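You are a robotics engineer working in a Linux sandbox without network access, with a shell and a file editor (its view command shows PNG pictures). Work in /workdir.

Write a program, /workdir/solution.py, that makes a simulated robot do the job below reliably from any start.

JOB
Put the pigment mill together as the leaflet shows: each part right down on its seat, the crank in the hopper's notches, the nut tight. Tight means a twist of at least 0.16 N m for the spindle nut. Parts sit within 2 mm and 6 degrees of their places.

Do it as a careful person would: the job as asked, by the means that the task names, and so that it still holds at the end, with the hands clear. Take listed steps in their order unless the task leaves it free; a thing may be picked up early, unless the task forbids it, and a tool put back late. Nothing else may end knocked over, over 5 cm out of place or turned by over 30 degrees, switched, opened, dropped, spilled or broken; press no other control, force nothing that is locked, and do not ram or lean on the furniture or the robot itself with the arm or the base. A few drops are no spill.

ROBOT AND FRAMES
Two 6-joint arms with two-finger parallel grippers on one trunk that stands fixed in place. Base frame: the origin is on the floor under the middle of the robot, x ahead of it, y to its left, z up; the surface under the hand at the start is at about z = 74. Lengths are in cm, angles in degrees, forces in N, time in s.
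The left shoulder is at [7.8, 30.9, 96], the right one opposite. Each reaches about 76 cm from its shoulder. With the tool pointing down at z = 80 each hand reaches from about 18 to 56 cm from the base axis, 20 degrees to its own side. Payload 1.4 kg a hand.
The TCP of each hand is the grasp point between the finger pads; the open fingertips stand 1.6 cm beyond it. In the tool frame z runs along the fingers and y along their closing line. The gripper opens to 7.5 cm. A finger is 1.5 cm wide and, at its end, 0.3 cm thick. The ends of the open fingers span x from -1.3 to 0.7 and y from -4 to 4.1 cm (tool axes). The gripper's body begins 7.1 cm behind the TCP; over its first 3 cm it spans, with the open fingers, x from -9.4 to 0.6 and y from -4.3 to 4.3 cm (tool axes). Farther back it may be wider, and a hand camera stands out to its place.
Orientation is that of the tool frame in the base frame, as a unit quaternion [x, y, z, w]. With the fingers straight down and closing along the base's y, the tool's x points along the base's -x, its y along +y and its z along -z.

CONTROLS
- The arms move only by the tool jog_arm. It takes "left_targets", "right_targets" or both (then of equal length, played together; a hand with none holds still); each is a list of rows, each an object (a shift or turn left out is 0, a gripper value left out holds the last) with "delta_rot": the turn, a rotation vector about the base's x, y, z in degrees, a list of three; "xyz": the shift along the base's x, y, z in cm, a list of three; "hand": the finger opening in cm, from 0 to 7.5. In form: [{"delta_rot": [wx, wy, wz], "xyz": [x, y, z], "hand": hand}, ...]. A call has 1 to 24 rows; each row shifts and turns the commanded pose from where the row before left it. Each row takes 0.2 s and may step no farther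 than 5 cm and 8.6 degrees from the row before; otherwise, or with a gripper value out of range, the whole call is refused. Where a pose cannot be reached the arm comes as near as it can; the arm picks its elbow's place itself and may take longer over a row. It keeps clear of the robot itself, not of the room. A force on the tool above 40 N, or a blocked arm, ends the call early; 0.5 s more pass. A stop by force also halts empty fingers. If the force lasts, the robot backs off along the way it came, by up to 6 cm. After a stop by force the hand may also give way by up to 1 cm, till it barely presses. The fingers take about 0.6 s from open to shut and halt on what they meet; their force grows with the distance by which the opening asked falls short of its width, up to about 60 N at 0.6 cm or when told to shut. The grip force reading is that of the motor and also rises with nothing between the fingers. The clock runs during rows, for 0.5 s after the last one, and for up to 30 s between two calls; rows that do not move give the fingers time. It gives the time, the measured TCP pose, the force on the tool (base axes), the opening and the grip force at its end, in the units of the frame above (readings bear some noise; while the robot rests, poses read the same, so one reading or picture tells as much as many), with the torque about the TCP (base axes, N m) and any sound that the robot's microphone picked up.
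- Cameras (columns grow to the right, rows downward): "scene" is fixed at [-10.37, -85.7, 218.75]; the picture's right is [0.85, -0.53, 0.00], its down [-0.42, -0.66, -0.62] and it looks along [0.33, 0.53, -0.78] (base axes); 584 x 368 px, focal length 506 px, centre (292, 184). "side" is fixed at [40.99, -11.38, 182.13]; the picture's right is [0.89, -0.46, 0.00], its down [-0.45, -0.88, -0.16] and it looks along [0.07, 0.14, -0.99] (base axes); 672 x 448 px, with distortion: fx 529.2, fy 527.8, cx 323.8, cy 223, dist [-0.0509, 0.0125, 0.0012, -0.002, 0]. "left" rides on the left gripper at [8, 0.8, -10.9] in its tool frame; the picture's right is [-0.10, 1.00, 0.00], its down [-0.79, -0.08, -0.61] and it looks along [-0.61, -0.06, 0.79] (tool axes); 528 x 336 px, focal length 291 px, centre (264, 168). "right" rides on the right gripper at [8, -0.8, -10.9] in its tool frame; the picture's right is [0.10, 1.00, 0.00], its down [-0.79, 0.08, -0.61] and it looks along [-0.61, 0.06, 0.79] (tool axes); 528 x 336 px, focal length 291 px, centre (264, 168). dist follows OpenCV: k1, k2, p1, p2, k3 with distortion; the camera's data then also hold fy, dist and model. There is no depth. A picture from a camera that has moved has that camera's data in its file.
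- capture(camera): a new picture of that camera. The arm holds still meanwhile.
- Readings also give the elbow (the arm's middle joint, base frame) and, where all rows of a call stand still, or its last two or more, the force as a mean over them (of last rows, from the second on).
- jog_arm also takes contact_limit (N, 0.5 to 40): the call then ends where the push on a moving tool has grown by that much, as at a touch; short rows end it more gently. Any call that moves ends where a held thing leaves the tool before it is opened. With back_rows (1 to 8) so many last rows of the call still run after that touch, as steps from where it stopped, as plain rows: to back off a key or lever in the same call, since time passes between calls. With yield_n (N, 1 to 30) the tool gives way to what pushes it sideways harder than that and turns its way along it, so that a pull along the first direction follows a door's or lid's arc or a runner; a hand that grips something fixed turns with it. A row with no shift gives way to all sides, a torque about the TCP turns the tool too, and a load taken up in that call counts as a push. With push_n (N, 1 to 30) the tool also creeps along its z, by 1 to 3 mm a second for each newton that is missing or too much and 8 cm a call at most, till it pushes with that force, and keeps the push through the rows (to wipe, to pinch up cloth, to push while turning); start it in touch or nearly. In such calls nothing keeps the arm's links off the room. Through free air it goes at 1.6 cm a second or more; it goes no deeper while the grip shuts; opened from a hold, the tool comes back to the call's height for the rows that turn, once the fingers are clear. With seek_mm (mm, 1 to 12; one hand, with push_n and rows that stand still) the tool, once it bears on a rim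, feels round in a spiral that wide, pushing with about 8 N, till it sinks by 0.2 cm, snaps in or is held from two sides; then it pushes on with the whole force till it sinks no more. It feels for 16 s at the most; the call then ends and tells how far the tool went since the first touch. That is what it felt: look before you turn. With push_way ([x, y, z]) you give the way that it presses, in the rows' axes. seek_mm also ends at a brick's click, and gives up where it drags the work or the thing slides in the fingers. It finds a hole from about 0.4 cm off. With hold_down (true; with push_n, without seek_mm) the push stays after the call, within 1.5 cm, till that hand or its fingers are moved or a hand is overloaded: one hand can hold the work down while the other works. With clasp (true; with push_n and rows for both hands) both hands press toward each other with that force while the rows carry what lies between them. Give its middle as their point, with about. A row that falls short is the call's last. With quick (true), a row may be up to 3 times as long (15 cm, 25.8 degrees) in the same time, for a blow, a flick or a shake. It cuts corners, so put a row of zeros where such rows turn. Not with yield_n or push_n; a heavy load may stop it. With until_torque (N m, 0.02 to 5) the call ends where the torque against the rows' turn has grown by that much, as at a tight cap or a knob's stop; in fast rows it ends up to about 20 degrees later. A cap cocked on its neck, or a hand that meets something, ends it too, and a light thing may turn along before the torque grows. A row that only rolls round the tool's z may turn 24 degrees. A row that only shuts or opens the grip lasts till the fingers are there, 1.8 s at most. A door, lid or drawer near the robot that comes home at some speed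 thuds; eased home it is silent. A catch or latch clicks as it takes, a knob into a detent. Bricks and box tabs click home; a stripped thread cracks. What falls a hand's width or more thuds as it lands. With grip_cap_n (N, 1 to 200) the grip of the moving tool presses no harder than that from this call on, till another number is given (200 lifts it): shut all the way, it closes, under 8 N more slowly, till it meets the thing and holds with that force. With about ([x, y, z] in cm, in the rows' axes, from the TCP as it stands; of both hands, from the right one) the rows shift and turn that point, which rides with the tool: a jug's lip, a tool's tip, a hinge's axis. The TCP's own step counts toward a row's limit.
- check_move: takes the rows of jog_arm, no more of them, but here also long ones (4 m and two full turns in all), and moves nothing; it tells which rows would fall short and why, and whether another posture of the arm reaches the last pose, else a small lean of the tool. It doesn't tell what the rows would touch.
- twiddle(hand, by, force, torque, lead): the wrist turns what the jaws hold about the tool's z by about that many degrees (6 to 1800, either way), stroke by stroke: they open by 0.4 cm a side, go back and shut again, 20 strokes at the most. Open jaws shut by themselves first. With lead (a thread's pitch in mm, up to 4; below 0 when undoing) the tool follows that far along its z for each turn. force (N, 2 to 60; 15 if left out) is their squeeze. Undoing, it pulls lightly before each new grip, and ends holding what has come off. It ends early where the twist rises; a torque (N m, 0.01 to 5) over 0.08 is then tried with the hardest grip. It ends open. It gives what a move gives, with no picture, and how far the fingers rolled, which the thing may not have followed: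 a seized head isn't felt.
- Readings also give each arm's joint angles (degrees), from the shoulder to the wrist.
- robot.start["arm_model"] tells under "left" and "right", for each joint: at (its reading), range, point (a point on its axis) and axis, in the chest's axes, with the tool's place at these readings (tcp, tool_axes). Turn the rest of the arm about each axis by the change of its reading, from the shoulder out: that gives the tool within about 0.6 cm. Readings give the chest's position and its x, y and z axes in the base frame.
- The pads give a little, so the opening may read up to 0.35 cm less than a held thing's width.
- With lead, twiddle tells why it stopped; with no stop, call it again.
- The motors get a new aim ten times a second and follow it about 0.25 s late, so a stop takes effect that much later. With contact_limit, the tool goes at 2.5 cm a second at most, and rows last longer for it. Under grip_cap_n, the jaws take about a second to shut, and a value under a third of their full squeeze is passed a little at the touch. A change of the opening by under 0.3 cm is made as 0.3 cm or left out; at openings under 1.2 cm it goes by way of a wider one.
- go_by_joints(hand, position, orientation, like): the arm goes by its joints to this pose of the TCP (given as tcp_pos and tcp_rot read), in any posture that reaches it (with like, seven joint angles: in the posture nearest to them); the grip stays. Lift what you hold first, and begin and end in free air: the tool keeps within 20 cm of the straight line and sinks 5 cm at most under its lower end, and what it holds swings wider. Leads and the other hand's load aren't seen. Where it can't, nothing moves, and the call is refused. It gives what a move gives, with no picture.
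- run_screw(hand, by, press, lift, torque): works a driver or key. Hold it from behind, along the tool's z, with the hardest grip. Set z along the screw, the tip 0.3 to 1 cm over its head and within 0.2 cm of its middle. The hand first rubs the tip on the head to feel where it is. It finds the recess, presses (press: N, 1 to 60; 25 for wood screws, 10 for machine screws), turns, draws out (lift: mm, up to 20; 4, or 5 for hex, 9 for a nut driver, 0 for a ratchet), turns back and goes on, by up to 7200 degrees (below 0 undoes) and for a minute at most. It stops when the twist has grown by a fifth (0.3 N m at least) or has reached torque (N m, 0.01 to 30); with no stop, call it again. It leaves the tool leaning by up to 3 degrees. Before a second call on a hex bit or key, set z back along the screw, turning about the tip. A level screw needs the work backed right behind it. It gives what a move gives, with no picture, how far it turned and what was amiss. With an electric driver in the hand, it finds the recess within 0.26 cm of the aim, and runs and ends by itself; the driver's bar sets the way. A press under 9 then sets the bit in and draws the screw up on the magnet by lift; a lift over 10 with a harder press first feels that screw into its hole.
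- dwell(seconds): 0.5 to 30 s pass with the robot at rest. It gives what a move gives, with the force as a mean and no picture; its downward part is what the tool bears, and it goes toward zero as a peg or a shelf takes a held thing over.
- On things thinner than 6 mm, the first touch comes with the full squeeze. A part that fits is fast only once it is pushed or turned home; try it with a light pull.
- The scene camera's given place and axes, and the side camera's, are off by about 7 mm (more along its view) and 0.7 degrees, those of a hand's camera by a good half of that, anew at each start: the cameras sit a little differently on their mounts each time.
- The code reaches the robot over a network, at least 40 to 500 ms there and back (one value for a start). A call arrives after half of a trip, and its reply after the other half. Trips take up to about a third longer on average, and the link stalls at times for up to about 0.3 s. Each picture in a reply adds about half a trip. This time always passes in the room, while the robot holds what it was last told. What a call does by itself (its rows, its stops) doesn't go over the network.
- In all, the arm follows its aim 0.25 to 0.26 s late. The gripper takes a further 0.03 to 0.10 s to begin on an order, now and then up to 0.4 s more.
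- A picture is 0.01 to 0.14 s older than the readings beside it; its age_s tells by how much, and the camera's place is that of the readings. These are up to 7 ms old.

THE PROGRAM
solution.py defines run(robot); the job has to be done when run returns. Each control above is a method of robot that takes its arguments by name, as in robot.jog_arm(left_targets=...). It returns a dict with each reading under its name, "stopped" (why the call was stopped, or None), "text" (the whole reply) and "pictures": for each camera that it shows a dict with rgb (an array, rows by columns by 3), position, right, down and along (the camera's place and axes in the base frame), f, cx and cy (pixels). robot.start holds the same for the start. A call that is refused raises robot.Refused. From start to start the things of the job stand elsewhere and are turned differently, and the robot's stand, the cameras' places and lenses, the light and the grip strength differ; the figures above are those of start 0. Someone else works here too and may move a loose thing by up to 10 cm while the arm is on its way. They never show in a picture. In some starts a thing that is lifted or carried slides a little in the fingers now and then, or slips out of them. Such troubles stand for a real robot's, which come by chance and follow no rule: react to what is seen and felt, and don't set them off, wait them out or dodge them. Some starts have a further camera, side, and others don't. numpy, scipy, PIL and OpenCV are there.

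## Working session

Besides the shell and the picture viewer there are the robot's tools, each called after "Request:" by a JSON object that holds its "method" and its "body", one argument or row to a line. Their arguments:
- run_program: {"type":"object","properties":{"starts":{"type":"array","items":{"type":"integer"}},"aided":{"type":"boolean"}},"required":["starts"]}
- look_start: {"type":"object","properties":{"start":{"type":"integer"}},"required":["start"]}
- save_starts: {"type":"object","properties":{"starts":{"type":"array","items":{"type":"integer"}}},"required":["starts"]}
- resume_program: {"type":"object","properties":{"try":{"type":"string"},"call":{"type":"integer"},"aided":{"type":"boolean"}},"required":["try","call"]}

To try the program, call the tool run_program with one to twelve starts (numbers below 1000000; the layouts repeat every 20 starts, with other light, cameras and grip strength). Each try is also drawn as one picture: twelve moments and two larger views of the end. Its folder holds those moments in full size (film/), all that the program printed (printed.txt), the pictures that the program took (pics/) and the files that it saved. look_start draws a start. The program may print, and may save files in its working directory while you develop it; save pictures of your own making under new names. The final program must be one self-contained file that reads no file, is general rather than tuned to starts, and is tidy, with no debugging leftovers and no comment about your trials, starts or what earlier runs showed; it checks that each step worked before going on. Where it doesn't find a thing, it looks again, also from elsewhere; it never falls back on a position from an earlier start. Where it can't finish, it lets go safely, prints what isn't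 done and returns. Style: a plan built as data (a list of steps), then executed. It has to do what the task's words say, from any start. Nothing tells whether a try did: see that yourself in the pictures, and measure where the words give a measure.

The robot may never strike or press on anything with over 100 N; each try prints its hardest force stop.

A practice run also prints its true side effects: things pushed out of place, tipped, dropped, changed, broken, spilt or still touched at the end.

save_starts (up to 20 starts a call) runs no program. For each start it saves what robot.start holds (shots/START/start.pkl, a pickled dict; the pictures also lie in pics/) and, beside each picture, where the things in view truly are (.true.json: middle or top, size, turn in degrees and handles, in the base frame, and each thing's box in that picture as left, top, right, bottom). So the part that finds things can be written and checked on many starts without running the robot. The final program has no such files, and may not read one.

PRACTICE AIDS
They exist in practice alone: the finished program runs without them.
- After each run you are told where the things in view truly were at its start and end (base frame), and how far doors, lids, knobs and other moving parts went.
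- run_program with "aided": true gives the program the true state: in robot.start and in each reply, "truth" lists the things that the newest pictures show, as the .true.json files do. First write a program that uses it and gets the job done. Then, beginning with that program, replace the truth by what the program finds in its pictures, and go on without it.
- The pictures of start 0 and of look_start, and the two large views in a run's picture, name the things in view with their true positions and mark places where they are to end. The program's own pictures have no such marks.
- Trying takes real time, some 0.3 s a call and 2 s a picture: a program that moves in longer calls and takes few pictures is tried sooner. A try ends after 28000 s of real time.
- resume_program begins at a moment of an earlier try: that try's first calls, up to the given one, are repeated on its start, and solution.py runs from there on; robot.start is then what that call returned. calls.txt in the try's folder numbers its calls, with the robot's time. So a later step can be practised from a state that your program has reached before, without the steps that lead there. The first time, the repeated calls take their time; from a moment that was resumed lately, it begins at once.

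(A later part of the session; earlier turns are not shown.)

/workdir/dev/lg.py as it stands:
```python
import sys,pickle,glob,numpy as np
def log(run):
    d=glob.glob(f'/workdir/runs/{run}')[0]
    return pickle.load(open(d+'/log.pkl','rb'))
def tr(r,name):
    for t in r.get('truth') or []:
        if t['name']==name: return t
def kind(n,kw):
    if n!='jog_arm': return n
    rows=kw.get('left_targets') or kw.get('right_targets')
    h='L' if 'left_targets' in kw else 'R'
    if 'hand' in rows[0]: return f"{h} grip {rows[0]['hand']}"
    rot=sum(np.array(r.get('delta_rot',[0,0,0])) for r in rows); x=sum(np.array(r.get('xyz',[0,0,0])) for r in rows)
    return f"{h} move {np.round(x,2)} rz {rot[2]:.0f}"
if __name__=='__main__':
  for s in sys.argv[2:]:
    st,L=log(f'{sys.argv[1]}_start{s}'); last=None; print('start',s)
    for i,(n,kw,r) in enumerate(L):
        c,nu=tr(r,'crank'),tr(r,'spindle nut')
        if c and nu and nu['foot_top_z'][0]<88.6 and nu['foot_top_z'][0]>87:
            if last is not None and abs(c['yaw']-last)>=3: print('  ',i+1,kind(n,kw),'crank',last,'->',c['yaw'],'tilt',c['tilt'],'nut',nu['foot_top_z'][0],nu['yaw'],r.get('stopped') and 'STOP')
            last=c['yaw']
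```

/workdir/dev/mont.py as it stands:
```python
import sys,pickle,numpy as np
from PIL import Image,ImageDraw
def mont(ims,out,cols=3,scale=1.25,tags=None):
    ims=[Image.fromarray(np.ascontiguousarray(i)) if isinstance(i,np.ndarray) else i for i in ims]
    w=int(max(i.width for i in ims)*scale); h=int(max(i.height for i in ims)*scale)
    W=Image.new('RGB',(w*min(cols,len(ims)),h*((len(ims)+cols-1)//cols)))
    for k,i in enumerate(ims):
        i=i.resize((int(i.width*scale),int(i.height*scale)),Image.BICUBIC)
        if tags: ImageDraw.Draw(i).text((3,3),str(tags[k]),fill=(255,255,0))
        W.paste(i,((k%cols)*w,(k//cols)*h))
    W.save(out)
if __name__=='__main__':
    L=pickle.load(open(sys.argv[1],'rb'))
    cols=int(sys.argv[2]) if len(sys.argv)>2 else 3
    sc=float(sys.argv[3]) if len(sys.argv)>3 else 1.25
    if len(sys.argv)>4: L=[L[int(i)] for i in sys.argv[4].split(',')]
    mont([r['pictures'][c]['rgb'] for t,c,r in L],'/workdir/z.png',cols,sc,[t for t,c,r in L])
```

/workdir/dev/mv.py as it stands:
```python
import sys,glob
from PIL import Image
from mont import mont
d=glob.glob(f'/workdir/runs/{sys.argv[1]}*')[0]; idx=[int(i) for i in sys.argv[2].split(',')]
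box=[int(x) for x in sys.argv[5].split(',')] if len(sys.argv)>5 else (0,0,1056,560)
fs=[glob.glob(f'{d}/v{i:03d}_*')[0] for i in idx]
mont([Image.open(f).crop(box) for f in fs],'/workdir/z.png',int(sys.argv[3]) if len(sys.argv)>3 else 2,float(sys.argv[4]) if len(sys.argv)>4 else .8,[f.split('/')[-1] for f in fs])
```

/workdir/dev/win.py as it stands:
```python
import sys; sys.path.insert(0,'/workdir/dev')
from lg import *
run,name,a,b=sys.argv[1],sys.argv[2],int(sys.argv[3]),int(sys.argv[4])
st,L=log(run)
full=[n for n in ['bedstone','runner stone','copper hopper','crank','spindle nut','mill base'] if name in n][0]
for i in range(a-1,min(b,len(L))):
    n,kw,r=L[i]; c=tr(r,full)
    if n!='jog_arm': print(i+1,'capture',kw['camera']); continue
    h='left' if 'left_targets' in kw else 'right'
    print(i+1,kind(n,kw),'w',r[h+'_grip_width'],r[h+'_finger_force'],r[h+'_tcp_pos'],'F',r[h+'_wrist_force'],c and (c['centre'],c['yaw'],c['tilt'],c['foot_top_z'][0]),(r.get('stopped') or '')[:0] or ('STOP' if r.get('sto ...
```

```bash
cd /workdir/dev; python3 win.py 015_start26 crank 244 278; echo; python3 win.py 015_start21 hopper 258 293; echo; grep -n "copp\|runner stone rel" ../runs/015_start22/dbg.txt | sed -n 20,62p | cut -c1-200
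```

```text
244 capture right
245 capture left
246 R move [ 0.18 -0.13  0.02] rz -2 w 1.67 59.6 [53.55, -7.86, 91.22] F [-0.9, 0.1, 0.0] ([54.4, -2.6, 89.6], -89.0, 1, 87.6) 
247 R move [0.02 0.02 0.39] rz -0 w 1.67 60.0 [53.51, -7.77, 91.28] F [-1.8, -1.1, -2.5] ([54.4, -2.6, 89.6], -89.0, 1, 87.6) 
248 R move [-0.05 -0.15 -0.  ] rz -0 w 1.67 59.6 [53.63, -7.88, 91.43] F [1.4, 1.2, -1.8] ([54.5, -2.6, 89.7], -89.0, 1, 87.7) 
249 R move [-0.18  0.25 -0.25] rz 1 w 1.67 60.3 [53.64, -7.86, 91.43] F [-5.9, -2.6, -2.2] ([54.5, -2.5, 89.8], -89.0, 1, 87.8) 
250 R move [ 0.24  0.13 -0.41] rz -0 w 1.67 60.1 [53.59, -7.83, 90.95] F [-1.5, -0.2, -1.0] ([54.5, -2.6, 89.4], -89.0, 1, 87.3) 
251 R move [-0.03 -0.02 -0.62] rz -0 w 1.67 60.0 [53.6, -7.78, 90.44] F [-1.5, -1.4, 4.6] ([54.5, -2.5, 88.9], -89.0, 1, 86.9) 
252 R move [ 0.02  0.01 -0.52] rz -0 w 1.67 59.7 [53.64, -7.75, 90.28] F [-3.5, -2.3, 10.9] ([54.5, -2.5, 88.9], -89.0, 1, 86.8) 
253 capture right
254 capture left
255 R move [-0.15 -0.08  0.03] rz 0 w 1.67 60.4 [53.71, -7.78, 90.24] F [-9.7, -4.7, 5.8] ([54.5, -2.5, 88.9], -88.0, 1, 86.8) 
256 R grip 3.0 w 2.95 0.1 [53.89, -7.76, 90.13] F [0.2, 0.0, 3.6] ([54.5, -2.7, 89.2], -87.0, 8, 86.2) 
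257 R move [-3.64 -0.04  4.34] rz -1 w 2.97 0.0 [50.67, -7.29, 94.32] F [4.9, 2.0, 0.4] ([54.5, -2.6, 89.2], -87.0, 6, 86.4) 
258 capture right
259 capture left
260 capture right
261 capture left
262 R grip 3.8000000000000003 w 3.77 0.0 [50.5, -7.45, 94.23] F [2.3, 1.3, 0.8] ([54.5, -2.6, 89.2], -87.0, 6, 86.4) 
263 R move [-0.55  0.53  0.47] rz 1 w 3.77 0.1 [49.66, -7.44, 94.53] F [4.0, 2.5, 0.3] ([54.5, -2.6, 89.2], -87.0, 6, 86.4) 
264 capture right
265 R move [ 2.57 -0.29 -2.76] rz 0 w 3.77 0.2 [52.11, -7.46, 92.02] F [-4.8, -2.0, 1.0] ([54.5, -2.6, 89.2], -87.0, 6, 86.4) 
266 R move [ 1.09 -0.14 -1.02] rz -0 w 3.77 0.0 [53.22, -7.43, 90.99] F [-3.6, -2.7, -0.9] ([54.5, -2.6, 89.2], -87.0, 6, 86.4) 
267 R move [-0.49 -0.57 -0.19] rz -1 w 3.77 0.0 [52.99, -7.71, 90.65] F [1.2, -0.1, -0.7] ([54.5, -2.6, 89.2], -87.0, 6, 86.4) 
268 R grip 0.0 w 1.46 60.0 [53.07, -7.86, 90.83] F [-3.0, -1.2, -0.7] ([54.6, -2.6, 89.0], -86.0, 4, 86.6) 
269 capture right
270 capture left
271 R move [-0.21  0.42  1.21] rz -3 w 1.41 60.3 [52.38, -7.45, 91.42] F [-1.2, -0.8, -2.8] ([54.6, -2.4, 89.2], -91.0, 3, 87.0) 
272 R move [ 0.35 -0.19  0.25] rz -1 w 1.4 60.4 [52.33, -7.64, 91.41] F [4.5, 4.2, -2.3] ([54.5, -2.5, 89.2], -92.0, 3, 87.0) 
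273 R move [ 0.47 -0.05  0.45] rz 0 w 1.39 59.5 [52.53, -7.69, 91.67] F [-3.0, -0.5, -4.2] ([54.6, -2.5, 89.3], -90.0, 3, 87.0) 
274 R move [-0.04  0.27 -0.21] rz 1 w 1.39 59.8 [52.56, -7.7, 91.63] F [-0.6, 1.1, -2.9] ([54.6, -2.5, 89.3], -90.0, 3, 87.0) 
275 R move [-0.14 -0.08 -0.82] rz -0 w 0.0 46.3 [53.14, -7.46, 91.55] F [1.4, 0.8, 0.5] ([54.5, -2.5, 88.9], -73.0, 0, 86.9) STOP
276 R move [0 0 0] rz 0 w 0.0 45.8 [53.14, -7.46, 91.53] F [0.2, 1.5, -0.2] ([54.5, -2.5, 88.9], -73.0, 0, 86.9) 
277 R grip 3.0 w 3.0 0.1 [53.14, -7.46, 91.53] F [-0.7, 0.5, -0.2] ([54.5, -2.5, 88.9], -73.0, 0, 86.9) 
278 R move [-4.11  0.21  3.81] rz -1 w 3.0 0.1 [49.25, -6.97, 95.32] F [3.1, 2.3, -0.2] ([54.5, -2.5, 88.9], -73.0, 0, 86.9) 

258 L move [  0.31 -26.89  -0.51] rz -69 w 5.54 30.6 [54.18, -1.78, 93.83] F [-5.1, 3.4, -2.4] ([54.6, -1.9, 93.0], -100.0, 1, 91.2) 
259 capture left
260 capture right
261 L move [ 0.27  0.44 -1.81] rz -2 w 5.53 30.4 [54.24, -1.34, 91.92] F [-6.3, 3.2, -2.8] ([54.6, -1.6, 91.1], -102.0, 1, 89.3) 
262 L move [ 0.34 -0.19  0.42] rz 1 w 5.53 30.6 [54.12, -1.32, 91.78] F [4.3, -2.9, -0.8] ([54.5, -1.5, 90.8], -102.0, 2, 89.0) 
263 L move [ 0.44 -0.24  0.51] rz 1 w 5.53 30.6 [54.46, -1.61, 92.07] F [-0.4, 1.1, -2.7] ([54.8, -1.8, 91.1], -102.0, 1, 89.4) 
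264 L move [0.08 0.04 0.22] rz 0 w 5.53 30.5 [54.6, -1.74, 92.28] F [6.8, -4.4, 0.5] ([55.0, -1.9, 91.3], -102.0, 0, 89.6) 
265 L move [-0.43  0.24 -0.16] rz -0 w 5.53 30.8 [54.55, -1.57, 92.37] F [-1.8, 0.6, -3.5] ([54.9, -1.8, 91.4], -102.0, 0, 89.7) 
266 L move [ 0.04 -0.03 -0.2 ] rz 0 w 5.53 30.4 [54.56, -1.56, 92.34] F [0.6, -0.5, -2.1] ([54.9, -1.8, 91.4], -102.0, 0, 89.7) 
267 L move [-0.06 -0.03 -0.05] rz -0 w 5.53 30.5 [54.5, -1.7, 92.6] F [-2.7, 2.7, -1.6] ([55.1, -1.9, 91.9], -101.0, 3, 89.9) 
268 L move [ 0.27 -0.03 -0.15] rz 0 w 5.53 29.9 [54.51, -1.56, 92.43] F [0.8, -1.1, 0.4] ([55.0, -1.9, 91.7], -101.0, 4, 89.8) 
269 L move [-0.01 -0.03 -0.09] rz -1 w 5.53 29.6 [54.43, -1.57, 92.31] F [-0.2, -0.2, 0.6] ([55.0, -1.9, 91.6], -102.0, 4, 89.6) 
270 capture left
271 capture right
272 L move [-0.39 -0.07 -0.12] rz -1 w 5.53 29.1 [53.83, -1.27, 91.33] F [6.5, -3.4, -0.3] ([54.3, -1.6, 90.5], -102.0, 2, 88.7) 
273 L move [ 0.18 -0.26  0.05] rz 0 w 5.53 30.4 [54.21, -1.67, 91.48] F [4.0, -2.3, -2.0] ([54.7, -2.0, 90.7], -103.0, 0, 89.0) 
274 L move [ 0.17 -0.1  -0.72] rz -0 w 5.53 29.9 [54.42, -1.86, 91.27] F [0.5, -1.0, 1.0] ([55.0, -2.2, 90.6], -103.0, 1, 88.8) 
275 L move [ 0.26 -0.16 -0.32] rz -0 w 5.53 30.3 [54.52, -1.9, 90.7] F [1.3, 0.5, -0.2] ([55.0, -2.2, 90.0], -103.0, 2, 88.2) 
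276 capture left
277 capture right
278 L move [ 0.17 -0.1  -1.57] rz 0 w 5.53 29.8 [54.53, -2.02, 89.25] F [-1.5, 0.2, 1.6] ([55.0, -2.4, 88.6], -103.0, 2, 86.8) 
279 L move [ 0.   -0.   -1.57] rz 0 w 5.53 30.3 [54.53, -2.05, 87.86] F [0.0, 1.0, 1.6] ([55.0, -2.4, 87.2], -103.0, 2, 85.4) 
280 L move [-0.05  0.03 -0.36] rz -0 w 5.53 30.4 [54.52, -2.04, 87.5] F [-0.7, 0.0, 0.8] ([55.0, -2.4, 86.9], -103.0, 2, 85.0) 
281 capture left
282 capture right
283 L move [-0.62  0.27  0.08] rz -1 w 5.53 30.3 [54.42, -2.22, 87.72] F [-5.3, 3.3, -1.1] ([55.0, -2.4, 87.0], -103.0, 1, 85.3) 
284 L move [-0.37  0.3   0.31] rz -0 w 5.53 30.6 [54.07, -1.95, 87.71] F [-0.9, 0.7, -2.9] ([54.7, -2.1, 86.9], -103.0, 0, 85.2) 
285 L move [-0.04 -0.11 -0.02] rz -0 w 5.53 30.1 [53.82, -1.85, 87.51] F [4.6, -3.6, -0.7] ([54.5, -2.0, 86.7], -103.0, 1, 84.9) 
286 L move [ 0.39 -0.17  0.45] rz 1 w 5.53 30.4 [54.34, -2.04, 88.17] F [1.5, -0.5, -1.8] ([54.9, -2.2, 87.4], -103.0, 0, 85.7) 
287 L move [-0.06  0.04 -0.86] rz -0 w 5.53 29.9 [54.09, -1.94, 87.59] F [0.8, 0.1, 0.3] ([54.7, -2.1, 86.9], -103.0, 0, 85.2) 
288 L move [-0.21  0.13 -0.69] rz -0 w 5.53 30.0 [53.95, -1.89, 87.05] F [0.4, 0.1, 1.9] ([54.6, -2.1, 86.4], -103.0, 0, 84.7) 
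289 L move [-0.07  0.05 -0.58] rz -0 w 5.53 29.8 [54.05, -1.97, 86.9] F [-8.3, 5.5, 5.2] ([54.6, -2.1, 86.4], -103.0, 1, 84.6) 
290 L move [ 0.08 -0.05 -0.29] rz -0 w 5.54 31.4 [54.39, -2.22, 86.71] F [-4.9, 1.8, 4.0] ([54.8, -2.3, 86.3], -103.0, 9, 84.1) 
291 L move [ 0.32 -0.2  -0.11] rz -0 w 5.54 30.9 [54.57, -2.24, 86.62] F [-5.6, 2.9, 7.7] ([54.9, -2.4, 86.3], -104.0, 12, 83.9) 
292 capture left
293 capture right

46:[ 102  117.0]    runner stone rel [-0.07  0.01 14.59] yaw -89.7 (mill 0.1) tilt [-0.    0.17] TRUE [54.4, -2.0, 91.4] yaw -89.0 tilt 0 foot 89.9 F [-5.1 -3.4 -2.5] w 5.42
50:[ 107  120.5]    runner stone rel [-0.02 -0.05 13.01] yaw -89.8 (mill 0.0) tilt [-0.37 -0.09] TRUE [54.4, -2.1, 89.8] yaw -89.0 tilt 0 foot 88.3 F [ 0.9 -0.2  1.5] w 5.42
54:[ 113  126.7]    runner stone rel [-0.01 -0.06  6.91] yaw -90.0 (mill -0.0) tilt [-0.34 -0.04] TRUE [54.4, -2.1, 83.7] yaw -89.0 tilt 0 foot 82.2 F [-1.1  0.3  0.6] w 5.42
58:[ 118  130.4]    runner stone rel [0.1  0.02 6.58] yaw -89.9 (mill -0.0) tilt [-0.26 -0.06] TRUE [54.5, -2.0, 83.4] yaw -89.0 tilt 0 foot 81.9 F [-5.9 -2.7 12.7] w 5.42
59:[ 122  135.4] 36 right confirm mill 0.75 beds 0.66 copp 0.50 runn 0.77
61:[ 123  135.4]    runner stone rel [0.03 0.01 6.6 ] yaw -90.0 (mill -0.0) tilt [-0. -0.] TRUE [54.5, -2.0, 83.4] yaw -90.0 tilt 0 foot 81.9 F [ 1.2 -0.3 -0.4] w 6.91
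63:[ 123  135.4] PLAN copper hopper left [ 28.9   40.   -70.91] TRUE [52.8, 25.5, 77.0] yaw -30.0 tilt 0 foot 75.3
64:[ 126  140.1] 38 right watch mill 0.73 beds 0.65 runn 0.74 copp 0.69
65:[ 130  147.3] 39 left approach Y:copp -19 copp 0.57
66:[ 132  149.6] 40 left approach copp 0.64
67:[ 136  153.2] 41 left approach copp 0.61
68:[ 141  158.4] 42 left carry copp 0.65
69:[ 144  164.2] 43 left confirm mill 0.66 runn 0.63 cran 0.74 spin 0.77 copp 0.61
70:[ 145  164.2] 44 right confirm mill 0.68 beds 0.53 runn 0.66 copp 0.73
71:[ 145  164.2]    copper hopper rel [-0.33 -0.19 16.21] yaw -89.8 (mill -0.0) tilt [-0.22  0.29] TRUE [54.3, -1.9, 93.1] yaw -101.0 tilt 0 foot 91.4 F [-5.1  2.8 -2.2] w 5.55
72:[ 156  174.8] 45 left confirm mill 0.69 runn 0.75 cran 0.75 spin 0.74 copp 0.61
73:[ 157  174.8] 46 right confirm mill 0.70 beds 0.54 runn 0.72 copp 0.69
74:[ 157  174.8]    copper hopper rel [ 0.34 -0.12 14.78] yaw -89.6 (mill 0.1) tilt [-0.12 -0.76] TRUE [54.9, -1.9, 91.7] yaw -101.0 tilt 1 foot 89.9 F [-2.5  0.5 -1.2] w 5.55
75:[ 163  180.5] 47 left confirm mill 0.71 runn 0.77 cran 0.78 spin 0.77 copp 0.61
76:[ 164  180.5] 48 right confirm mill 0.70 beds 0.55 runn 0.72 copp 0.68
77:[ 164  180.5]    copper hopper rel [-0.01  0.1  14.43] yaw -89.8 (mill 0.2) tilt [0.5 0.2] TRUE [54.5, -1.8, 91.3] yaw -101.0 tilt 0 foot 89.6 F [-3.8  2.2 -1.9] w 5.55
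79:[ 170  186.2] 49 left confirm mill 0.69 runn 0.75 cran 0.78 spin 0.73 copp 0.63
80:[ 171  186.2] 50 right confirm mill 0.71 beds 0.60 runn 0.71 copp 0.63
81:[ 171  186.2]    copper hopper rel [ 0.33 -0.17 13.24] yaw -89.3 (mill 0.2) tilt [-0.98 -0.54] TRUE [54.8, -2.1, 90.2] yaw -101.0 tilt 1 foot 88.5 F [-2.6  1.6  0. ] w 5.55
83:[ 174  189.9] 51 left confirm mill 0.72 beds 0.62 runn 0.69 cran 0.74 spin 0.73 copp 0.65
84:[ 175  189.9] 52 right confirm mill 0.68 beds 0.43 runn 0.64 copp 0.59
85:[ 175  189.9]    copper hopper rel [ 0.37 -0.17 10.07] yaw -89.2 (mill 0.2) tilt [-1.18 -0.73] TRUE [54.8, -2.1, 87.1] yaw -101.0 tilt 1 foot 85.3 F [0.6 0.5 0.2] w 5.55
87:[ 183  197.2] 53 left confirm mill 0.73 beds 0.67 runn 0.74 cran 0.77 spin 0.70 copp 0.62
88:[ 184  197.2] 54 right confirm mill 0.68 beds 0.46 runn 0.55 copp 0.58
89:[ 184  197.2]    copper hopper rel [ 0.17 -0.    9.38] yaw -88.3 (mill 0.2) tilt [4.46 4.36] TRUE [54.8, -2.1, 86.4] yaw -102.0 tilt 6 foot 84.3 F [-1.3  0.   6.1] w 5.55
91:[ 188  201.3] 55 left confirm mill 0.69 beds 0.68 runn 0.68 cran 0.77 spin 0.71 copp 0.58
92:[ 189  201.3] 56 right confirm mill 0.67 beds 0.61 runn 0.33! copp 0.59
93:[ 189  201.3]    copper hopper rel [-0.24 -0.01  9.64] yaw -90.5 (mill 0.2) tilt [-0.7  -0.42] TRUE [54.2, -2.0, 86.7] yaw -104.0 tilt 2 foot 84.9 F [ 4.7 -2.2 -1.8] w 5.52
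95:[ 198  209.6] 57 left confirm mill 0.70 beds 0.62 runn 0.71 cran 0.76 spin 0.66 copp 0.20!
96:[ 199  209.6] 58 right confirm mill 0.67 beds 0.50 runn 0.50 copp 0.36
97:[ 199  209.6]    copper hopper rel [ 0.49 -0.31  9.21] yaw -90.1 (mill 0.2) tilt [-1.48 -1.17] TRUE [54.7, -2.2, 86.4] yaw -104.0 tilt 8 foot 84.2 F [-1.6  0.7  5. ] w 5.55
99:[ 203  213.3] 59 left confirm mill 0.64 beds 0.67 runn 0.67 cran 0.76 spin 0.69 copp 0.20!
100:[ 204  213.3] 60 right confirm mill 0.65 beds 0.62 runn 0.32! copp 0.36
101:[ 204  213.3]    copper hopper rel [-0.12  0.22  9.68] yaw -89.6 (mill 0.2) tilt [0.26 1.49] TRUE [54.2, -1.7, 86.9] yaw -103.0 tilt 11 foot 84.5 F [ 5.2 -3.8 -2.3] w 5.55
103:[ 214  222.3] 61 left confirm mill 0.67 beds 0.67 runn 0.67 cran 0.79 spin 0.69 copp 0.25!
104:[ 215  222.3] 62 right confirm mill 0.69 beds 0.49 runn 0.57 copp 0.28!
105:[ 215  222.3] PRINT Trouble with the copper hopper: lost sight of the copper hopper.
107:[ 232  248.9] 63 left find mill 0.76 beds 0.54 runn 0.81 S:copp 0.46@[52.9 24.7 75.3] y-33 t0
```

```bash
cd /workdir/runs; for s in 21 25; do echo == $s; grep "runn\|copper hopper rel\|crank rel" 015_start$s/dbg.txt | grep "Y:runn\|S:runn\|rel\|PLAN" | cut -c1-170 | head -52; done
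```

```text
== 21
[   2    3.7] 0 left find S:mill 0.51@[55.3 -0.8 74.8] y-0 t0 S:beds 0.72@[51.7 16.1 75. ] y25 t0 S:runn 0.71@[ 54.5 -17.4  74.9] y-53 t0 S:copp 0.39 S:cran 0.11 S:spin 0
[  86   91.9] PLAN runner stone right [ 51.84  40.   326.35] TRUE [52.0, -18.5, 76.8] yaw -55.0 tilt 0 foot 75.3
[  93  100.6] 26 right approach mill 0.71 beds 0.60 copp 0.64 cran 0.60 Y:runn -56 runn 0.73
[ 113  119.4]    runner stone rel [-0.4   0.66 16.02] yaw -88.5 (mill -0.4) tilt [ 0.   -0.05] TRUE [54.2, -1.8, 92.7] yaw -89.0 tilt 0 foot 91.2 F [-5.4 -2.8 -3.1] w 5.4
[ 125  128.6]    runner stone rel [ 0.14  0.02 14.61] yaw -90.6 (mill -0.3) tilt [ 0.32 -0.26] TRUE [54.7, -2.4, 91.3] yaw -90.0 tilt 1 foot 89.7 F [ 2.1  2.  -0.5] w 5.4
[ 137  137.6]    runner stone rel [-0.18  0.07 14.11] yaw -89.7 (mill -0.4) tilt [-0.32 -0.15] TRUE [54.4, -2.3, 90.8] yaw -90.0 tilt 0 foot 89.3 F [ 4.5  3.  -1.6] w 5.4
[ 143  141.9]    runner stone rel [ 0.04  0.08 14.67] yaw -90.4 (mill -0.4) tilt [-0.15 -0.01] TRUE [54.6, -2.3, 91.3] yaw -90.0 tilt 0 foot 89.8 F [-4.7 -3.7 -3.4] w 5.4
[ 148  145.4]    runner stone rel [-0.01 -0.03 12.86] yaw -90.3 (mill -0.3) tilt [0.47 0.34] TRUE [54.4, -2.1, 89.6] yaw -90.0 tilt 1 foot 88.1 F [1.3 1.3 0.6] w 5.41
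[ 154  151.3]    runner stone rel [ 0.03 -0.02  6.87] yaw -90.5 (mill -0.4) tilt [0.37 0.57] TRUE [54.4, -2.1, 83.7] yaw -90.0 tilt 1 foot 82.1 F [ 0.4 -0.2  1.4] w 5.41
[ 160  155.6]    runner stone rel [-0.12  0.35  6.84] yaw -89.8 (mill -0.5) tilt [0.37 0.31] TRUE [54.5, -2.0, 83.4] yaw -89.0 tilt 0 foot 81.9 F [-10.2  -2.7  16.4] w 5.
[ 166  160.1]    runner stone rel [-0.14  0.38  6.87] yaw -90.2 (mill -0.5) tilt [0.77 0.33] TRUE [54.5, -2.0, 83.4] yaw -90.0 tilt 0 foot 81.9 F [-2.7  3.6  7.4] w 5.41
[ 171  163.5]    runner stone rel [-0.1   0.38  6.84] yaw -90.2 (mill -0.5) tilt [0.62 0.21] TRUE [54.5, -2.0, 83.4] yaw -90.0 tilt 0 foot 81.9 F [-9.8  0.1 18.9] w 5.41
[ 177  167.9]    runner stone rel [-0.14  0.32  6.85] yaw -90.2 (mill -0.5) tilt [0.62 0.51] TRUE [54.5, -2.1, 83.4] yaw -90.0 tilt 0 foot 81.9 F [-3.4  5.1  5.8] w 5.41
[ 182  171.3]    runner stone rel [-0.17  0.35  6.86] yaw -89.9 (mill -0.5) tilt [0.43 0.36] TRUE [54.6, -2.1, 83.4] yaw -89.0 tilt 0 foot 81.9 F [-9.   0.5 18.1] w 5.41
[ 188  175.7]    runner stone rel [-0.2   0.25  6.87] yaw -87.0 (mill -0.5) tilt [0.55 0.67] TRUE [54.5, -2.1, 83.4] yaw -86.0 tilt 0 foot 81.9 F [-2.5  5.   2.5] w 5.41
[ 193  179.1]    runner stone rel [-0.18  0.39  6.87] yaw -86.4 (mill -0.5) tilt [0.78 0.5 ] TRUE [54.6, -2.1, 83.4] yaw -86.0 tilt 0 foot 81.9 F [-10.7   3.6  18. ] w 5.
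[ 199  183.8]    runner stone rel [-0.17  0.26  6.88] yaw -93.7 (mill -0.5) tilt [0.1  1.09] TRUE [54.6, -2.1, 83.4] yaw -93.0 tilt 1 foot 81.9 F [-5.   3.7  5.9] w 5.39
[ 203  186.3]    runner stone rel [-0.09  0.28  6.82] yaw -93.8 (mill -0.5) tilt [0.49 0.27] TRUE [54.6, -2.1, 83.4] yaw -93.0 tilt 0 foot 81.9 F [-9.5  3.4 17.2] w 5.39
[ 209  192.3]    runner stone rel [ 0.01 -0.02  6.64] yaw -100.3 (mill -1.0) tilt [-0.03 -0.02] TRUE [54.6, -2.1, 83.4] yaw -20.0 tilt 0 foot 81.9 F [ 0.  -0.1 -0.5] w 6.
[ 260  255.0]    copper hopper rel [-0.36 -0.22 16.05] yaw -100.2 (mill -1.6) tilt [-1.18 -0.64] TRUE [54.4, -1.9, 92.9] yaw -100.0 tilt 1 foot 91.2 F [-5.1  3.4 -2.4] w 
[ 271  263.7]    copper hopper rel [ 0.25  0.11 14.69] yaw -102.3 (mill -2.0) tilt [2.93 1.86] TRUE [55.0, -1.9, 91.6] yaw -102.0 tilt 4 foot 89.6 F [-0.2 -0.2  0.6] w 5.
[ 277  268.1]    copper hopper rel [ 0.53 -0.32 13.09] yaw -103.5 (mill -2.4) tilt [-0.74 -1.99] TRUE [55.1, -2.3, 90.0] yaw -103.0 tilt 2 foot 88.2 F [ 1.3  0.5 -0.2] w 
[ 282  272.4]    copper hopper rel [ 0.59 -0.16  9.71] yaw -103.0 (mill -2.5) tilt [-1.53 -1.67] TRUE [55.0, -2.4, 86.8] yaw -103.0 tilt 2 foot 85.0 F [-0.7  0.   0.8] w 
[ 336  337.7]    copper hopper rel [-0.57  0.09 15.52] yaw -106.9 (mill -2.7) tilt [0.73 1.39] TRUE [54.2, -1.7, 92.4] yaw -106.0 tilt 1 foot 90.6 F [-6.   3.8 -3. ] w 5.
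[ 348  347.1]    copper hopper rel [ 0.23  0.24 14.41] yaw -107.2 (mill -2.8) tilt [0.19 0.08] TRUE [54.8, -1.8, 91.3] yaw -106.0 tilt 0 foot 89.6 F [ 4.8 -3.4 -1.1] w 5.
[ 352  349.9]    copper hopper rel [-0.01 -0.24 14.71] yaw -107.3 (mill -2.9) tilt [-0.08 -0.22] TRUE [54.6, -2.1, 91.6] yaw -106.0 tilt 1 foot 89.9 F [-4.7  3.9 -2.3] w 
[ 358  354.1]    copper hopper rel [-0.08  0.03 13.03] yaw -108.1 (mill -3.1) tilt [-0.23  0.04] TRUE [54.5, -2.0, 90.0] yaw -107.0 tilt 0 foot 88.3 F [-0.8 -0.8 -0.3] w 
[ 362  357.8]    copper hopper rel [0.02 0.51 9.64] yaw -107.0 (mill -3.1) tilt [ 0.54 -0.06] TRUE [54.4, -2.0, 86.8] yaw -107.0 tilt 1 foot 85.1 F [-0.1 -0.1  0.7] w 5.5
[ 371  365.2]    copper hopper rel [ 0.5  -0.24  9.32] yaw -108.1 (mill -3.1) tilt [2.85 1.77] TRUE [54.9, -2.8, 86.6] yaw -107.0 tilt 4 foot 84.6 F [-1.1  1.1  5.7] w 5.
[ 376  368.9]    copper hopper rel [-0.65 -0.11  9.71] yaw -108.5 (mill -3.1) tilt [1.01 2.49] TRUE [54.0, -2.2, 86.7] yaw -106.0 tilt 2 foot 84.9 F [ 6.4 -4.3 -3. ] w 5.
[ 387  377.5]    copper hopper rel [ 0.07 -0.14  9.34] yaw -106.9 (mill -3.1) tilt [7.27 7.82] TRUE [54.9, -2.5, 86.3] yaw -106.0 tilt 10 foot 84.0 F [-1.7 -0.1  3.2] w 5
[ 393  382.4]    copper hopper rel [ 0.5  -0.34 10.05] yaw -108.5 (mill -3.0) tilt [-6.9 -7.2] TRUE [54.8, -2.4, 87.1] yaw -108.0 tilt 11 foot 84.7 F [-0.6 -0.5  1.6] w 5
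[ 403  390.3]    copper hopper rel [-0.03 -0.05  8.76] yaw -105.3 (mill -3.0) tilt [0.24 0.5 ] TRUE [54.6, -2.2, 85.8] yaw -103.0 tilt 0 foot 84.1 F [-6.5  4.4  8.8] w 5.
[ 408  395.3]    copper hopper rel [ 0.01 -0.02  8.76] yaw -103.6 (mill -2.9) tilt [-0.02 -0.02] TRUE [54.6, -2.2, 85.8] yaw -104.0 tilt 0 foot 84.1 F [ 4.4 -2.2 -1.1] w 
[ 434  423.7]    crank rel [ 0.    0.1  15.53] yaw -104.3 (mill -3.1) tilt [-0.76 -1.09] TRUE [54.4, -2.4, 92.8] yaw -103.0 tilt 0 foot 90.7 F [ 4.6  3.5 -0.3] w 1.68
[ 446  433.4]    crank rel [-0.08 -0.09 14.36] yaw -103.8 (mill -3.1) tilt [-0.54 -0.62] TRUE [54.4, -2.8, 91.6] yaw -103.0 tilt 0 foot 89.5 F [ 4.3  2.  -0.6] w 1.68
[ 452  438.1]    crank rel [ 0.15 -0.12 14.68] yaw -104.0 (mill -3.2) tilt [-0.46 -0.92] TRUE [54.5, -2.5, 92.0] yaw -103.0 tilt 1 foot 89.9 F [ 0.2  0.  -1.5] w 1.68
[ 456  440.8]    crank rel [-0.02  0.27 14.69] yaw -104.2 (mill -3.2) tilt [ 0.2  -0.19] TRUE [54.5, -2.4, 91.9] yaw -103.0 tilt 2 foot 89.8 F [-6.5 -3.6 -3.2] w 1.68
[ 461  444.4]    crank rel [-0.02  0.01 13.14] yaw -103.4 (mill -3.2) tilt [-0.06  0.33] TRUE [54.5, -2.5, 90.4] yaw -103.0 tilt 2 foot 88.3 F [0.5 1.3 0.3] w 1.68
[ 464  446.7]    crank rel [-0.04  0.07 12.38] yaw -102.8 (mill -3.2) tilt [0.36 0.77] TRUE [54.5, -2.6, 89.6] yaw -103.0 tilt 2 foot 87.5 F [ 0.5  0.4 -0.7] w 1.68
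[ 475  455.3]    crank rel [ 0.12 -0.06 11.64] yaw -103.5 (mill -3.2) tilt [ 0.42 -0.93] TRUE [54.5, -2.7, 88.9] yaw -103.0 tilt 1 foot 86.8 F [-1.   0.5 10.1] w 1.68
[ 480  460.3]    crank rel [ 0.03  0.02 11.66] yaw -103.5 (mill -3.2) tilt [-0.15 -0.03] TRUE [54.5, -2.5, 88.9] yaw -103.0 tilt 0 foot 86.9 F [-0.4 -1.2 -0.1] w 6.94
[ 583  555.6] 154 right regrip_nut mill 0.62 Y:runn -108 runn 0.63 copp 0.63 cran 0.62 spin 0.54
[ 592  571.6] 155 right regrip_nut mill 0.61 Y:runn -108 runn 0.63 copp 0.63 cran 0.62 spin 0.52
[ 601  587.8] 156 right regrip_nut mill 0.60 Y:runn -108 runn 0.62 copp 0.63 cran 0.63 spin 0.50
[ 610  602.6] 157 right regrip_nut mill 0.62 Y:runn -108 runn 0.65 copp 0.65 cran 0.65 spin 0.54
[ 619  616.6] 158 right regrip_nut mill 0.59 Y:runn -108 runn 0.62 copp 0.62 cran 0.63 spin 0.52
[ 627  630.1] 159 right regrip_nut mill 0.60 Y:runn -108 runn 0.64 copp 0.63 cran 0.60 spin 0.53
[ 636  643.7] 160 right regrip_nut mill 0.60 Y:runn -109 runn 0.61 copp 0.61 cran 0.60 spin 0.55
[ 644  657.0] 161 right regrip_nut mill 0.60 Y:runn -109 runn 0.62 copp 0.61 cran 0.62 spin 0.54
[ 652  670.6] 162 right regrip_nut mill 0.58 Y:runn -109 runn 0.61 copp 0.61 cran 0.60 spin 0.54
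[ 660  684.0] 163 right regrip_nut mill 0.56 Y:runn -109 runn 0.61 copp 0.62 cran 0.61 spin 0.54
== 25
[   2    3.9] 0 left find S:mill 0.54@[53.8 -3.1 73.6] y-12 t0 S:beds 0.77@[52.  13.9 73.6] y19 t0 S:runn 0.72@[ 51.1 -19.7  73.3] y-59 t0 S:copp 0.39 S:cran 0.29 S:spin 
[  64   98.7] PLAN runner stone right [ 51.79  40.   326.11] TRUE [52.0, -18.5, 76.8] yaw -55.0 tilt 0 foot 75.3
[  71  110.8] 22 right approach mill 0.71 beds 0.65 copp 0.60 cran 0.66 Y:runn -56 runn 0.74
[  88  132.6]    runner stone rel [-0.63  0.39 15.62] yaw -90.3 (mill -0.1) tilt [-0.05  0.75] TRUE [53.8, -1.7, 92.4] yaw -91.0 tilt 0 foot 90.8 F [-5.5 -3.3 -2.8] w 5.3
[ 100  146.1]    runner stone rel [-0.48  0.05 14.12] yaw -89.6 (mill -0.1) tilt [-0.37  0.13] TRUE [54.0, -2.2, 90.8] yaw -90.0 tilt 0 foot 89.3 F [1.9 0.9 0.2] w 5.37
[ 112  159.6]    runner stone rel [-0.14  0.03 14.16] yaw -90.4 (mill -0.2) tilt [ 0.07 -0.21] TRUE [54.4, -2.2, 90.9] yaw -90.0 tilt 0 foot 89.4 F [-2.7 -1.  -2.4] w 5.3
[ 120  168.2]    runner stone rel [-0.12  0.09 14.51] yaw -90.3 (mill -0.2) tilt [0.18 0.27] TRUE [54.4, -2.3, 91.2] yaw -90.0 tilt 1 foot 89.7 F [-0.2 -0.7 -1.4] w 5.37
[ 127  175.6]    runner stone rel [ 0.07  0.03 13.17] yaw -89.8 (mill -0.2) tilt [-0.16  0.17] TRUE [54.5, -2.0, 89.9] yaw -89.0 tilt 0 foot 88.4 F [0.8 0.2 1.6] w 5.37
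[ 133  183.7]    runner stone rel [-0.12  0.32  6.84] yaw -89.2 (mill -0.2) tilt [-0.08 -0.08] TRUE [54.5, -2.0, 83.4] yaw -89.0 tilt 0 foot 81.9 F [-0.7  0.   1.3] w 5.3
[ 138  189.3]    runner stone rel [-0.11  0.38  6.89] yaw -89.3 (mill -0.2) tilt [ 0.26 -0.06] TRUE [54.5, -2.0, 83.4] yaw -89.0 tilt 0 foot 81.9 F [-8.2 -2.5 18.8] w 5.3
[ 144  196.1]    runner stone rel [-0.12  0.35  6.89] yaw -90.1 (mill -0.2) tilt [0.36 0.16] TRUE [54.5, -2.0, 83.4] yaw -90.0 tilt 0 foot 81.9 F [-1.5  2.2  5.9] w 5.37
[ 148  200.3]    runner stone rel [-0.07  0.35  6.86] yaw -89.7 (mill -0.3) tilt [0.33 0.04] TRUE [54.5, -2.0, 83.4] yaw -89.0 tilt 0 foot 81.9 F [-7.1  0.3 17.2] w 5.37
[ 154  206.8]    runner stone rel [-0.07  0.22  6.84] yaw -90.1 (mill -0.3) tilt [ 0.43 -0.09] TRUE [54.5, -2.1, 83.4] yaw -90.0 tilt 0 foot 81.9 F [0.3 6.3 4.6] w 5.37
[ 159  212.2]    runner stone rel [-0.01  0.23  6.83] yaw -90.1 (mill -0.3) tilt [ 0.57 -0.33] TRUE [54.6, -2.0, 83.4] yaw -90.0 tilt 1 foot 81.9 F [-11.6  -0.6  14.2] w 
[ 165  218.8]    runner stone rel [-0.1   0.14  7.  ] yaw -86.6 (mill -0.3) tilt [0.44 0.65] TRUE [54.5, -2.1, 83.6] yaw -86.0 tilt 1 foot 82.1 F [-2.1  5.5  0. ] w 5.37
[ 171  225.2]    runner stone rel [-0.12  0.33  6.86] yaw -85.6 (mill -0.3) tilt [0.57 0.21] TRUE [54.6, -2.1, 83.4] yaw -85.0 tilt 0 foot 81.9 F [-6.7  3.  13.5] w 5.37
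[ 177  232.0]    runner stone rel [-0.13  0.2   6.86] yaw -93.4 (mill -0.3) tilt [-0.06  0.87] TRUE [54.6, -2.1, 83.4] yaw -93.0 tilt 0 foot 81.9 F [-7.7  0.4  1.8] w 5.3
[ 181  236.1]    runner stone rel [-0.1   0.28  6.85] yaw -93.8 (mill -0.3) tilt [0.04 0.61] TRUE [54.6, -2.1, 83.4] yaw -94.0 tilt 0 foot 81.9 F [-7.5  1.6 13.3] w 5.37
[ 187  242.7]    runner stone rel [-0.13  0.2   6.92] yaw -83.4 (mill -0.3) tilt [ 0.22 -0.72] TRUE [54.6, -2.3, 83.5] yaw -83.0 tilt 1 foot 81.9 F [0.  6.2 0.7] w 5.37
[ 192  248.0]    runner stone rel [-0.06  0.27  6.83] yaw -83.3 (mill -0.3) tilt [ 0.29 -0.71] TRUE [54.6, -2.2, 83.4] yaw -83.0 tilt 1 foot 81.9 F [-6.5  2.7 15.3] w 5.3
[ 197  253.7]    runner stone rel [-0.15  0.17  6.86] yaw -96.2 (mill -0.3) tilt [-0.26  1.22] TRUE [54.6, -2.3, 83.4] yaw -96.0 tilt 1 foot 81.9 F [1.9 8.3 0.1] w 5.37
[ 201  258.0]    runner stone rel [-0.08  0.2   6.81] yaw -96.7 (mill -0.3) tilt [-0.24  0.38] TRUE [54.6, -2.2, 83.4] yaw -97.0 tilt 0 foot 81.9 F [-6.3  4.5 12.2] w 5.3
[ 207  265.8]    runner stone rel [ 0.02 -0.01  6.63] yaw -101.4 (mill -0.7) tilt [-0.03 -0.04] TRUE [54.6, -2.2, 83.4] yaw -14.0 tilt 0 foot 81.9 F [-0.6 -0.9 -0.6] w 6.
[ 282  385.2]    copper hopper rel [-0.6   0.16 16.  ] yaw -102.4 (mill -0.7) tilt [0.65 1.63] TRUE [54.2, -1.8, 92.9] yaw -102.0 tilt 2 foot 91.1 F [-4.9  2.  -2.1] w 5.
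[ 294  398.8]    copper hopper rel [ 0.34 -0.15 14.97] yaw -101.6 (mill -0.8) tilt [-0.53 -0.94] TRUE [55.0, -2.1, 91.8] yaw -101.0 tilt 1 foot 90.1 F [-6.9  2.8 -2.5] w 
[ 301  406.8]    copper hopper rel [-0.01 -0.02 14.32] yaw -102.4 (mill -0.8) tilt [-0.01  0.01] TRUE [54.6, -2.0, 91.2] yaw -102.0 tilt 0 foot 89.5 F [ 2.6 -2.  -1.9] w 
[ 306  412.2]    copper hopper rel [-0.24  0.45 12.75] yaw -102.4 (mill -0.8) tilt [0.33 0.85] TRUE [54.4, -1.8, 89.7] yaw -101.0 tilt 0 foot 88.0 F [ 3.2 -2.1 -0.1] w 5.
[ 310  417.3]    copper hopper rel [-0.24  0.53  9.88] yaw -102.4 (mill -0.8) tilt [0.03 0.48] TRUE [54.4, -1.7, 86.9] yaw -101.0 tilt 0 foot 85.1 F [-0.6  0.8  0. ] w 5.
[ 321  429.5]    copper hopper rel [0.17 0.08 8.71] yaw -100.7 (mill -0.8) tilt [0.4  0.49] TRUE [54.7, -2.3, 85.8] yaw -102.0 tilt 1 foot 84.1 F [-5.1  3.3 13. ] w 5.55
[ 326  436.1]    copper hopper rel [ 0.02 -0.01  8.78] yaw -101.4 (mill -0.8) tilt [-0.01  0.11] TRUE [54.6, -2.2, 85.8] yaw -102.0 tilt 0 foot 84.1 F [ 3.6 -3.5  0.1] w 
[ 352  472.3]    crank rel [-0.68  0.29 15.82] yaw -101.1 (mill -0.7) tilt [-1.89 -4.74] TRUE [53.7, -2.4, 93.1] yaw -101.0 tilt 4 foot 90.8 F [3.  2.3 0.4] w 1.66
[ 364  486.3]    crank rel [-0.01 -0.09 14.72] yaw -101.8 (mill -0.7) tilt [-0.21  0.27] TRUE [54.5, -2.8, 92.0] yaw -102.0 tilt 2 foot 89.9 F [-5.6 -3.3 -3. ] w 1.66
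[ 369  492.0]    crank rel [-0.02  0.05 13.22] yaw -101.0 (mill -0.7) tilt [-0.09  0.02] TRUE [54.5, -2.7, 90.5] yaw -101.0 tilt 1 foot 88.4 F [ 3.8  2.1 -0.3] w 1.66
[ 372  495.6]    crank rel [-0.08  0.01 12.4 ] yaw -100.8 (mill -0.7) tilt [-0.04 -0.05] TRUE [54.4, -2.7, 89.7] yaw -101.0 tilt 1 foot 87.6 F [ 1.5  0.9 -1.1] w 1.66
[ 382  507.0]    crank rel [ 0.11  0.07 11.67] yaw -101.1 (mill -0.8) tilt [ 0.8  -0.83] TRUE [54.6, -2.7, 88.9] yaw -101.0 tilt 1 foot 86.8 F [-0.8  0.4  9.5] w 1.66
[ 387  514.6]    crank rel [ 0.    0.02 11.65] yaw -100.8 (mill -0.5) tilt [-0.1  -0.11] TRUE [54.5, -2.6, 88.9] yaw -100.0 tilt 0 foot 86.9 F [-0.1 -0.4 -0.8] w 6.96
[ 449  608.1] 133 right regrip_nut mill 0.58 Y:runn -102 runn 0.58 copp 0.59 cran 0.60 spin 0.58
[ 458  625.1] 134 right regrip_nut mill 0.57 Y:runn -102 runn 0.59 copp 0.58 cran 0.55 spin 0.56
[ 467  642.0] 135 right regrip_nut mill 0.59 Y:runn -102 runn 0.60 copp 0.59 cran 0.58 spin 0.59
[ 476  659.3] 136 right regrip_nut mill 0.56 Y:runn -101 runn 0.59 copp 0.58 cran 0.54 spin 0.60
[ 484  676.3] 137 right regrip_nut mill 0.59 Y:runn -101 runn 0.59 copp 0.59 cran 0.58 spin 0.55
[ 493  693.1] 138 right regrip_nut mill 0.58 Y:runn -102 runn 0.60 copp 0.59 cran 0.59 spin 0.59
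[ 502  710.1] 139 right regrip_nut mill 0.56 Y:runn -102 runn 0.59 copp 0.59 cran 0.58 spin 0.53
[ 510  725.9] 140 right regrip_nut mill 0.58 Y:runn -102 runn 0.61 copp 0.60 cran 0.58 spin 0.57
[ 518  741.6] 141 right regrip_nut mill 0.58 Y:runn -102 runn 0.58 copp 0.58 cran 0.56 spin 0.55
[ 526  757.8] 142 right regrip_nut mill 0.59 Y:runn -102 runn 0.59 copp 0.60 cran 0.59 spin 0.59
[ 533  773.0] 143 right regrip_nut mill 0.57 Y:runn -101 runn 0.59 copp 0.58 cran 0.56 spin 0.57
[ 541  788.7] 144 right regrip_nut mill 0.60 Y:runn -102 runn 0.60 copp 0.60 cran 0.58 spin 0.62
[ 549  804.7] 145 right regrip_nut mill 0.58 Y:runn -102 runn 0.59 copp 0.59 cran 0.58 spin 0.57
[ 557  820.6] 146 right regrip_nut mill 0.57 Y:runn -102 runn 0.58 copp 0.59 cran 0.57 spin 0.60
[ 565  836.5] 147 right regrip_nut mill 0.58 Y:runn -102 runn 0.57 copp 0.57 cran 0.56 spin 0.59
[ 573  852.6] 148 right regrip_nut mill 0.57 Y:runn -102 runn 0.60 copp 0.60 cran 0.59 spin 0.55
```

```bash
cd /workdir/dev; python3 mv.py 015_start22 39,41,44,43 2 0.85
```

```text
(no output)
```

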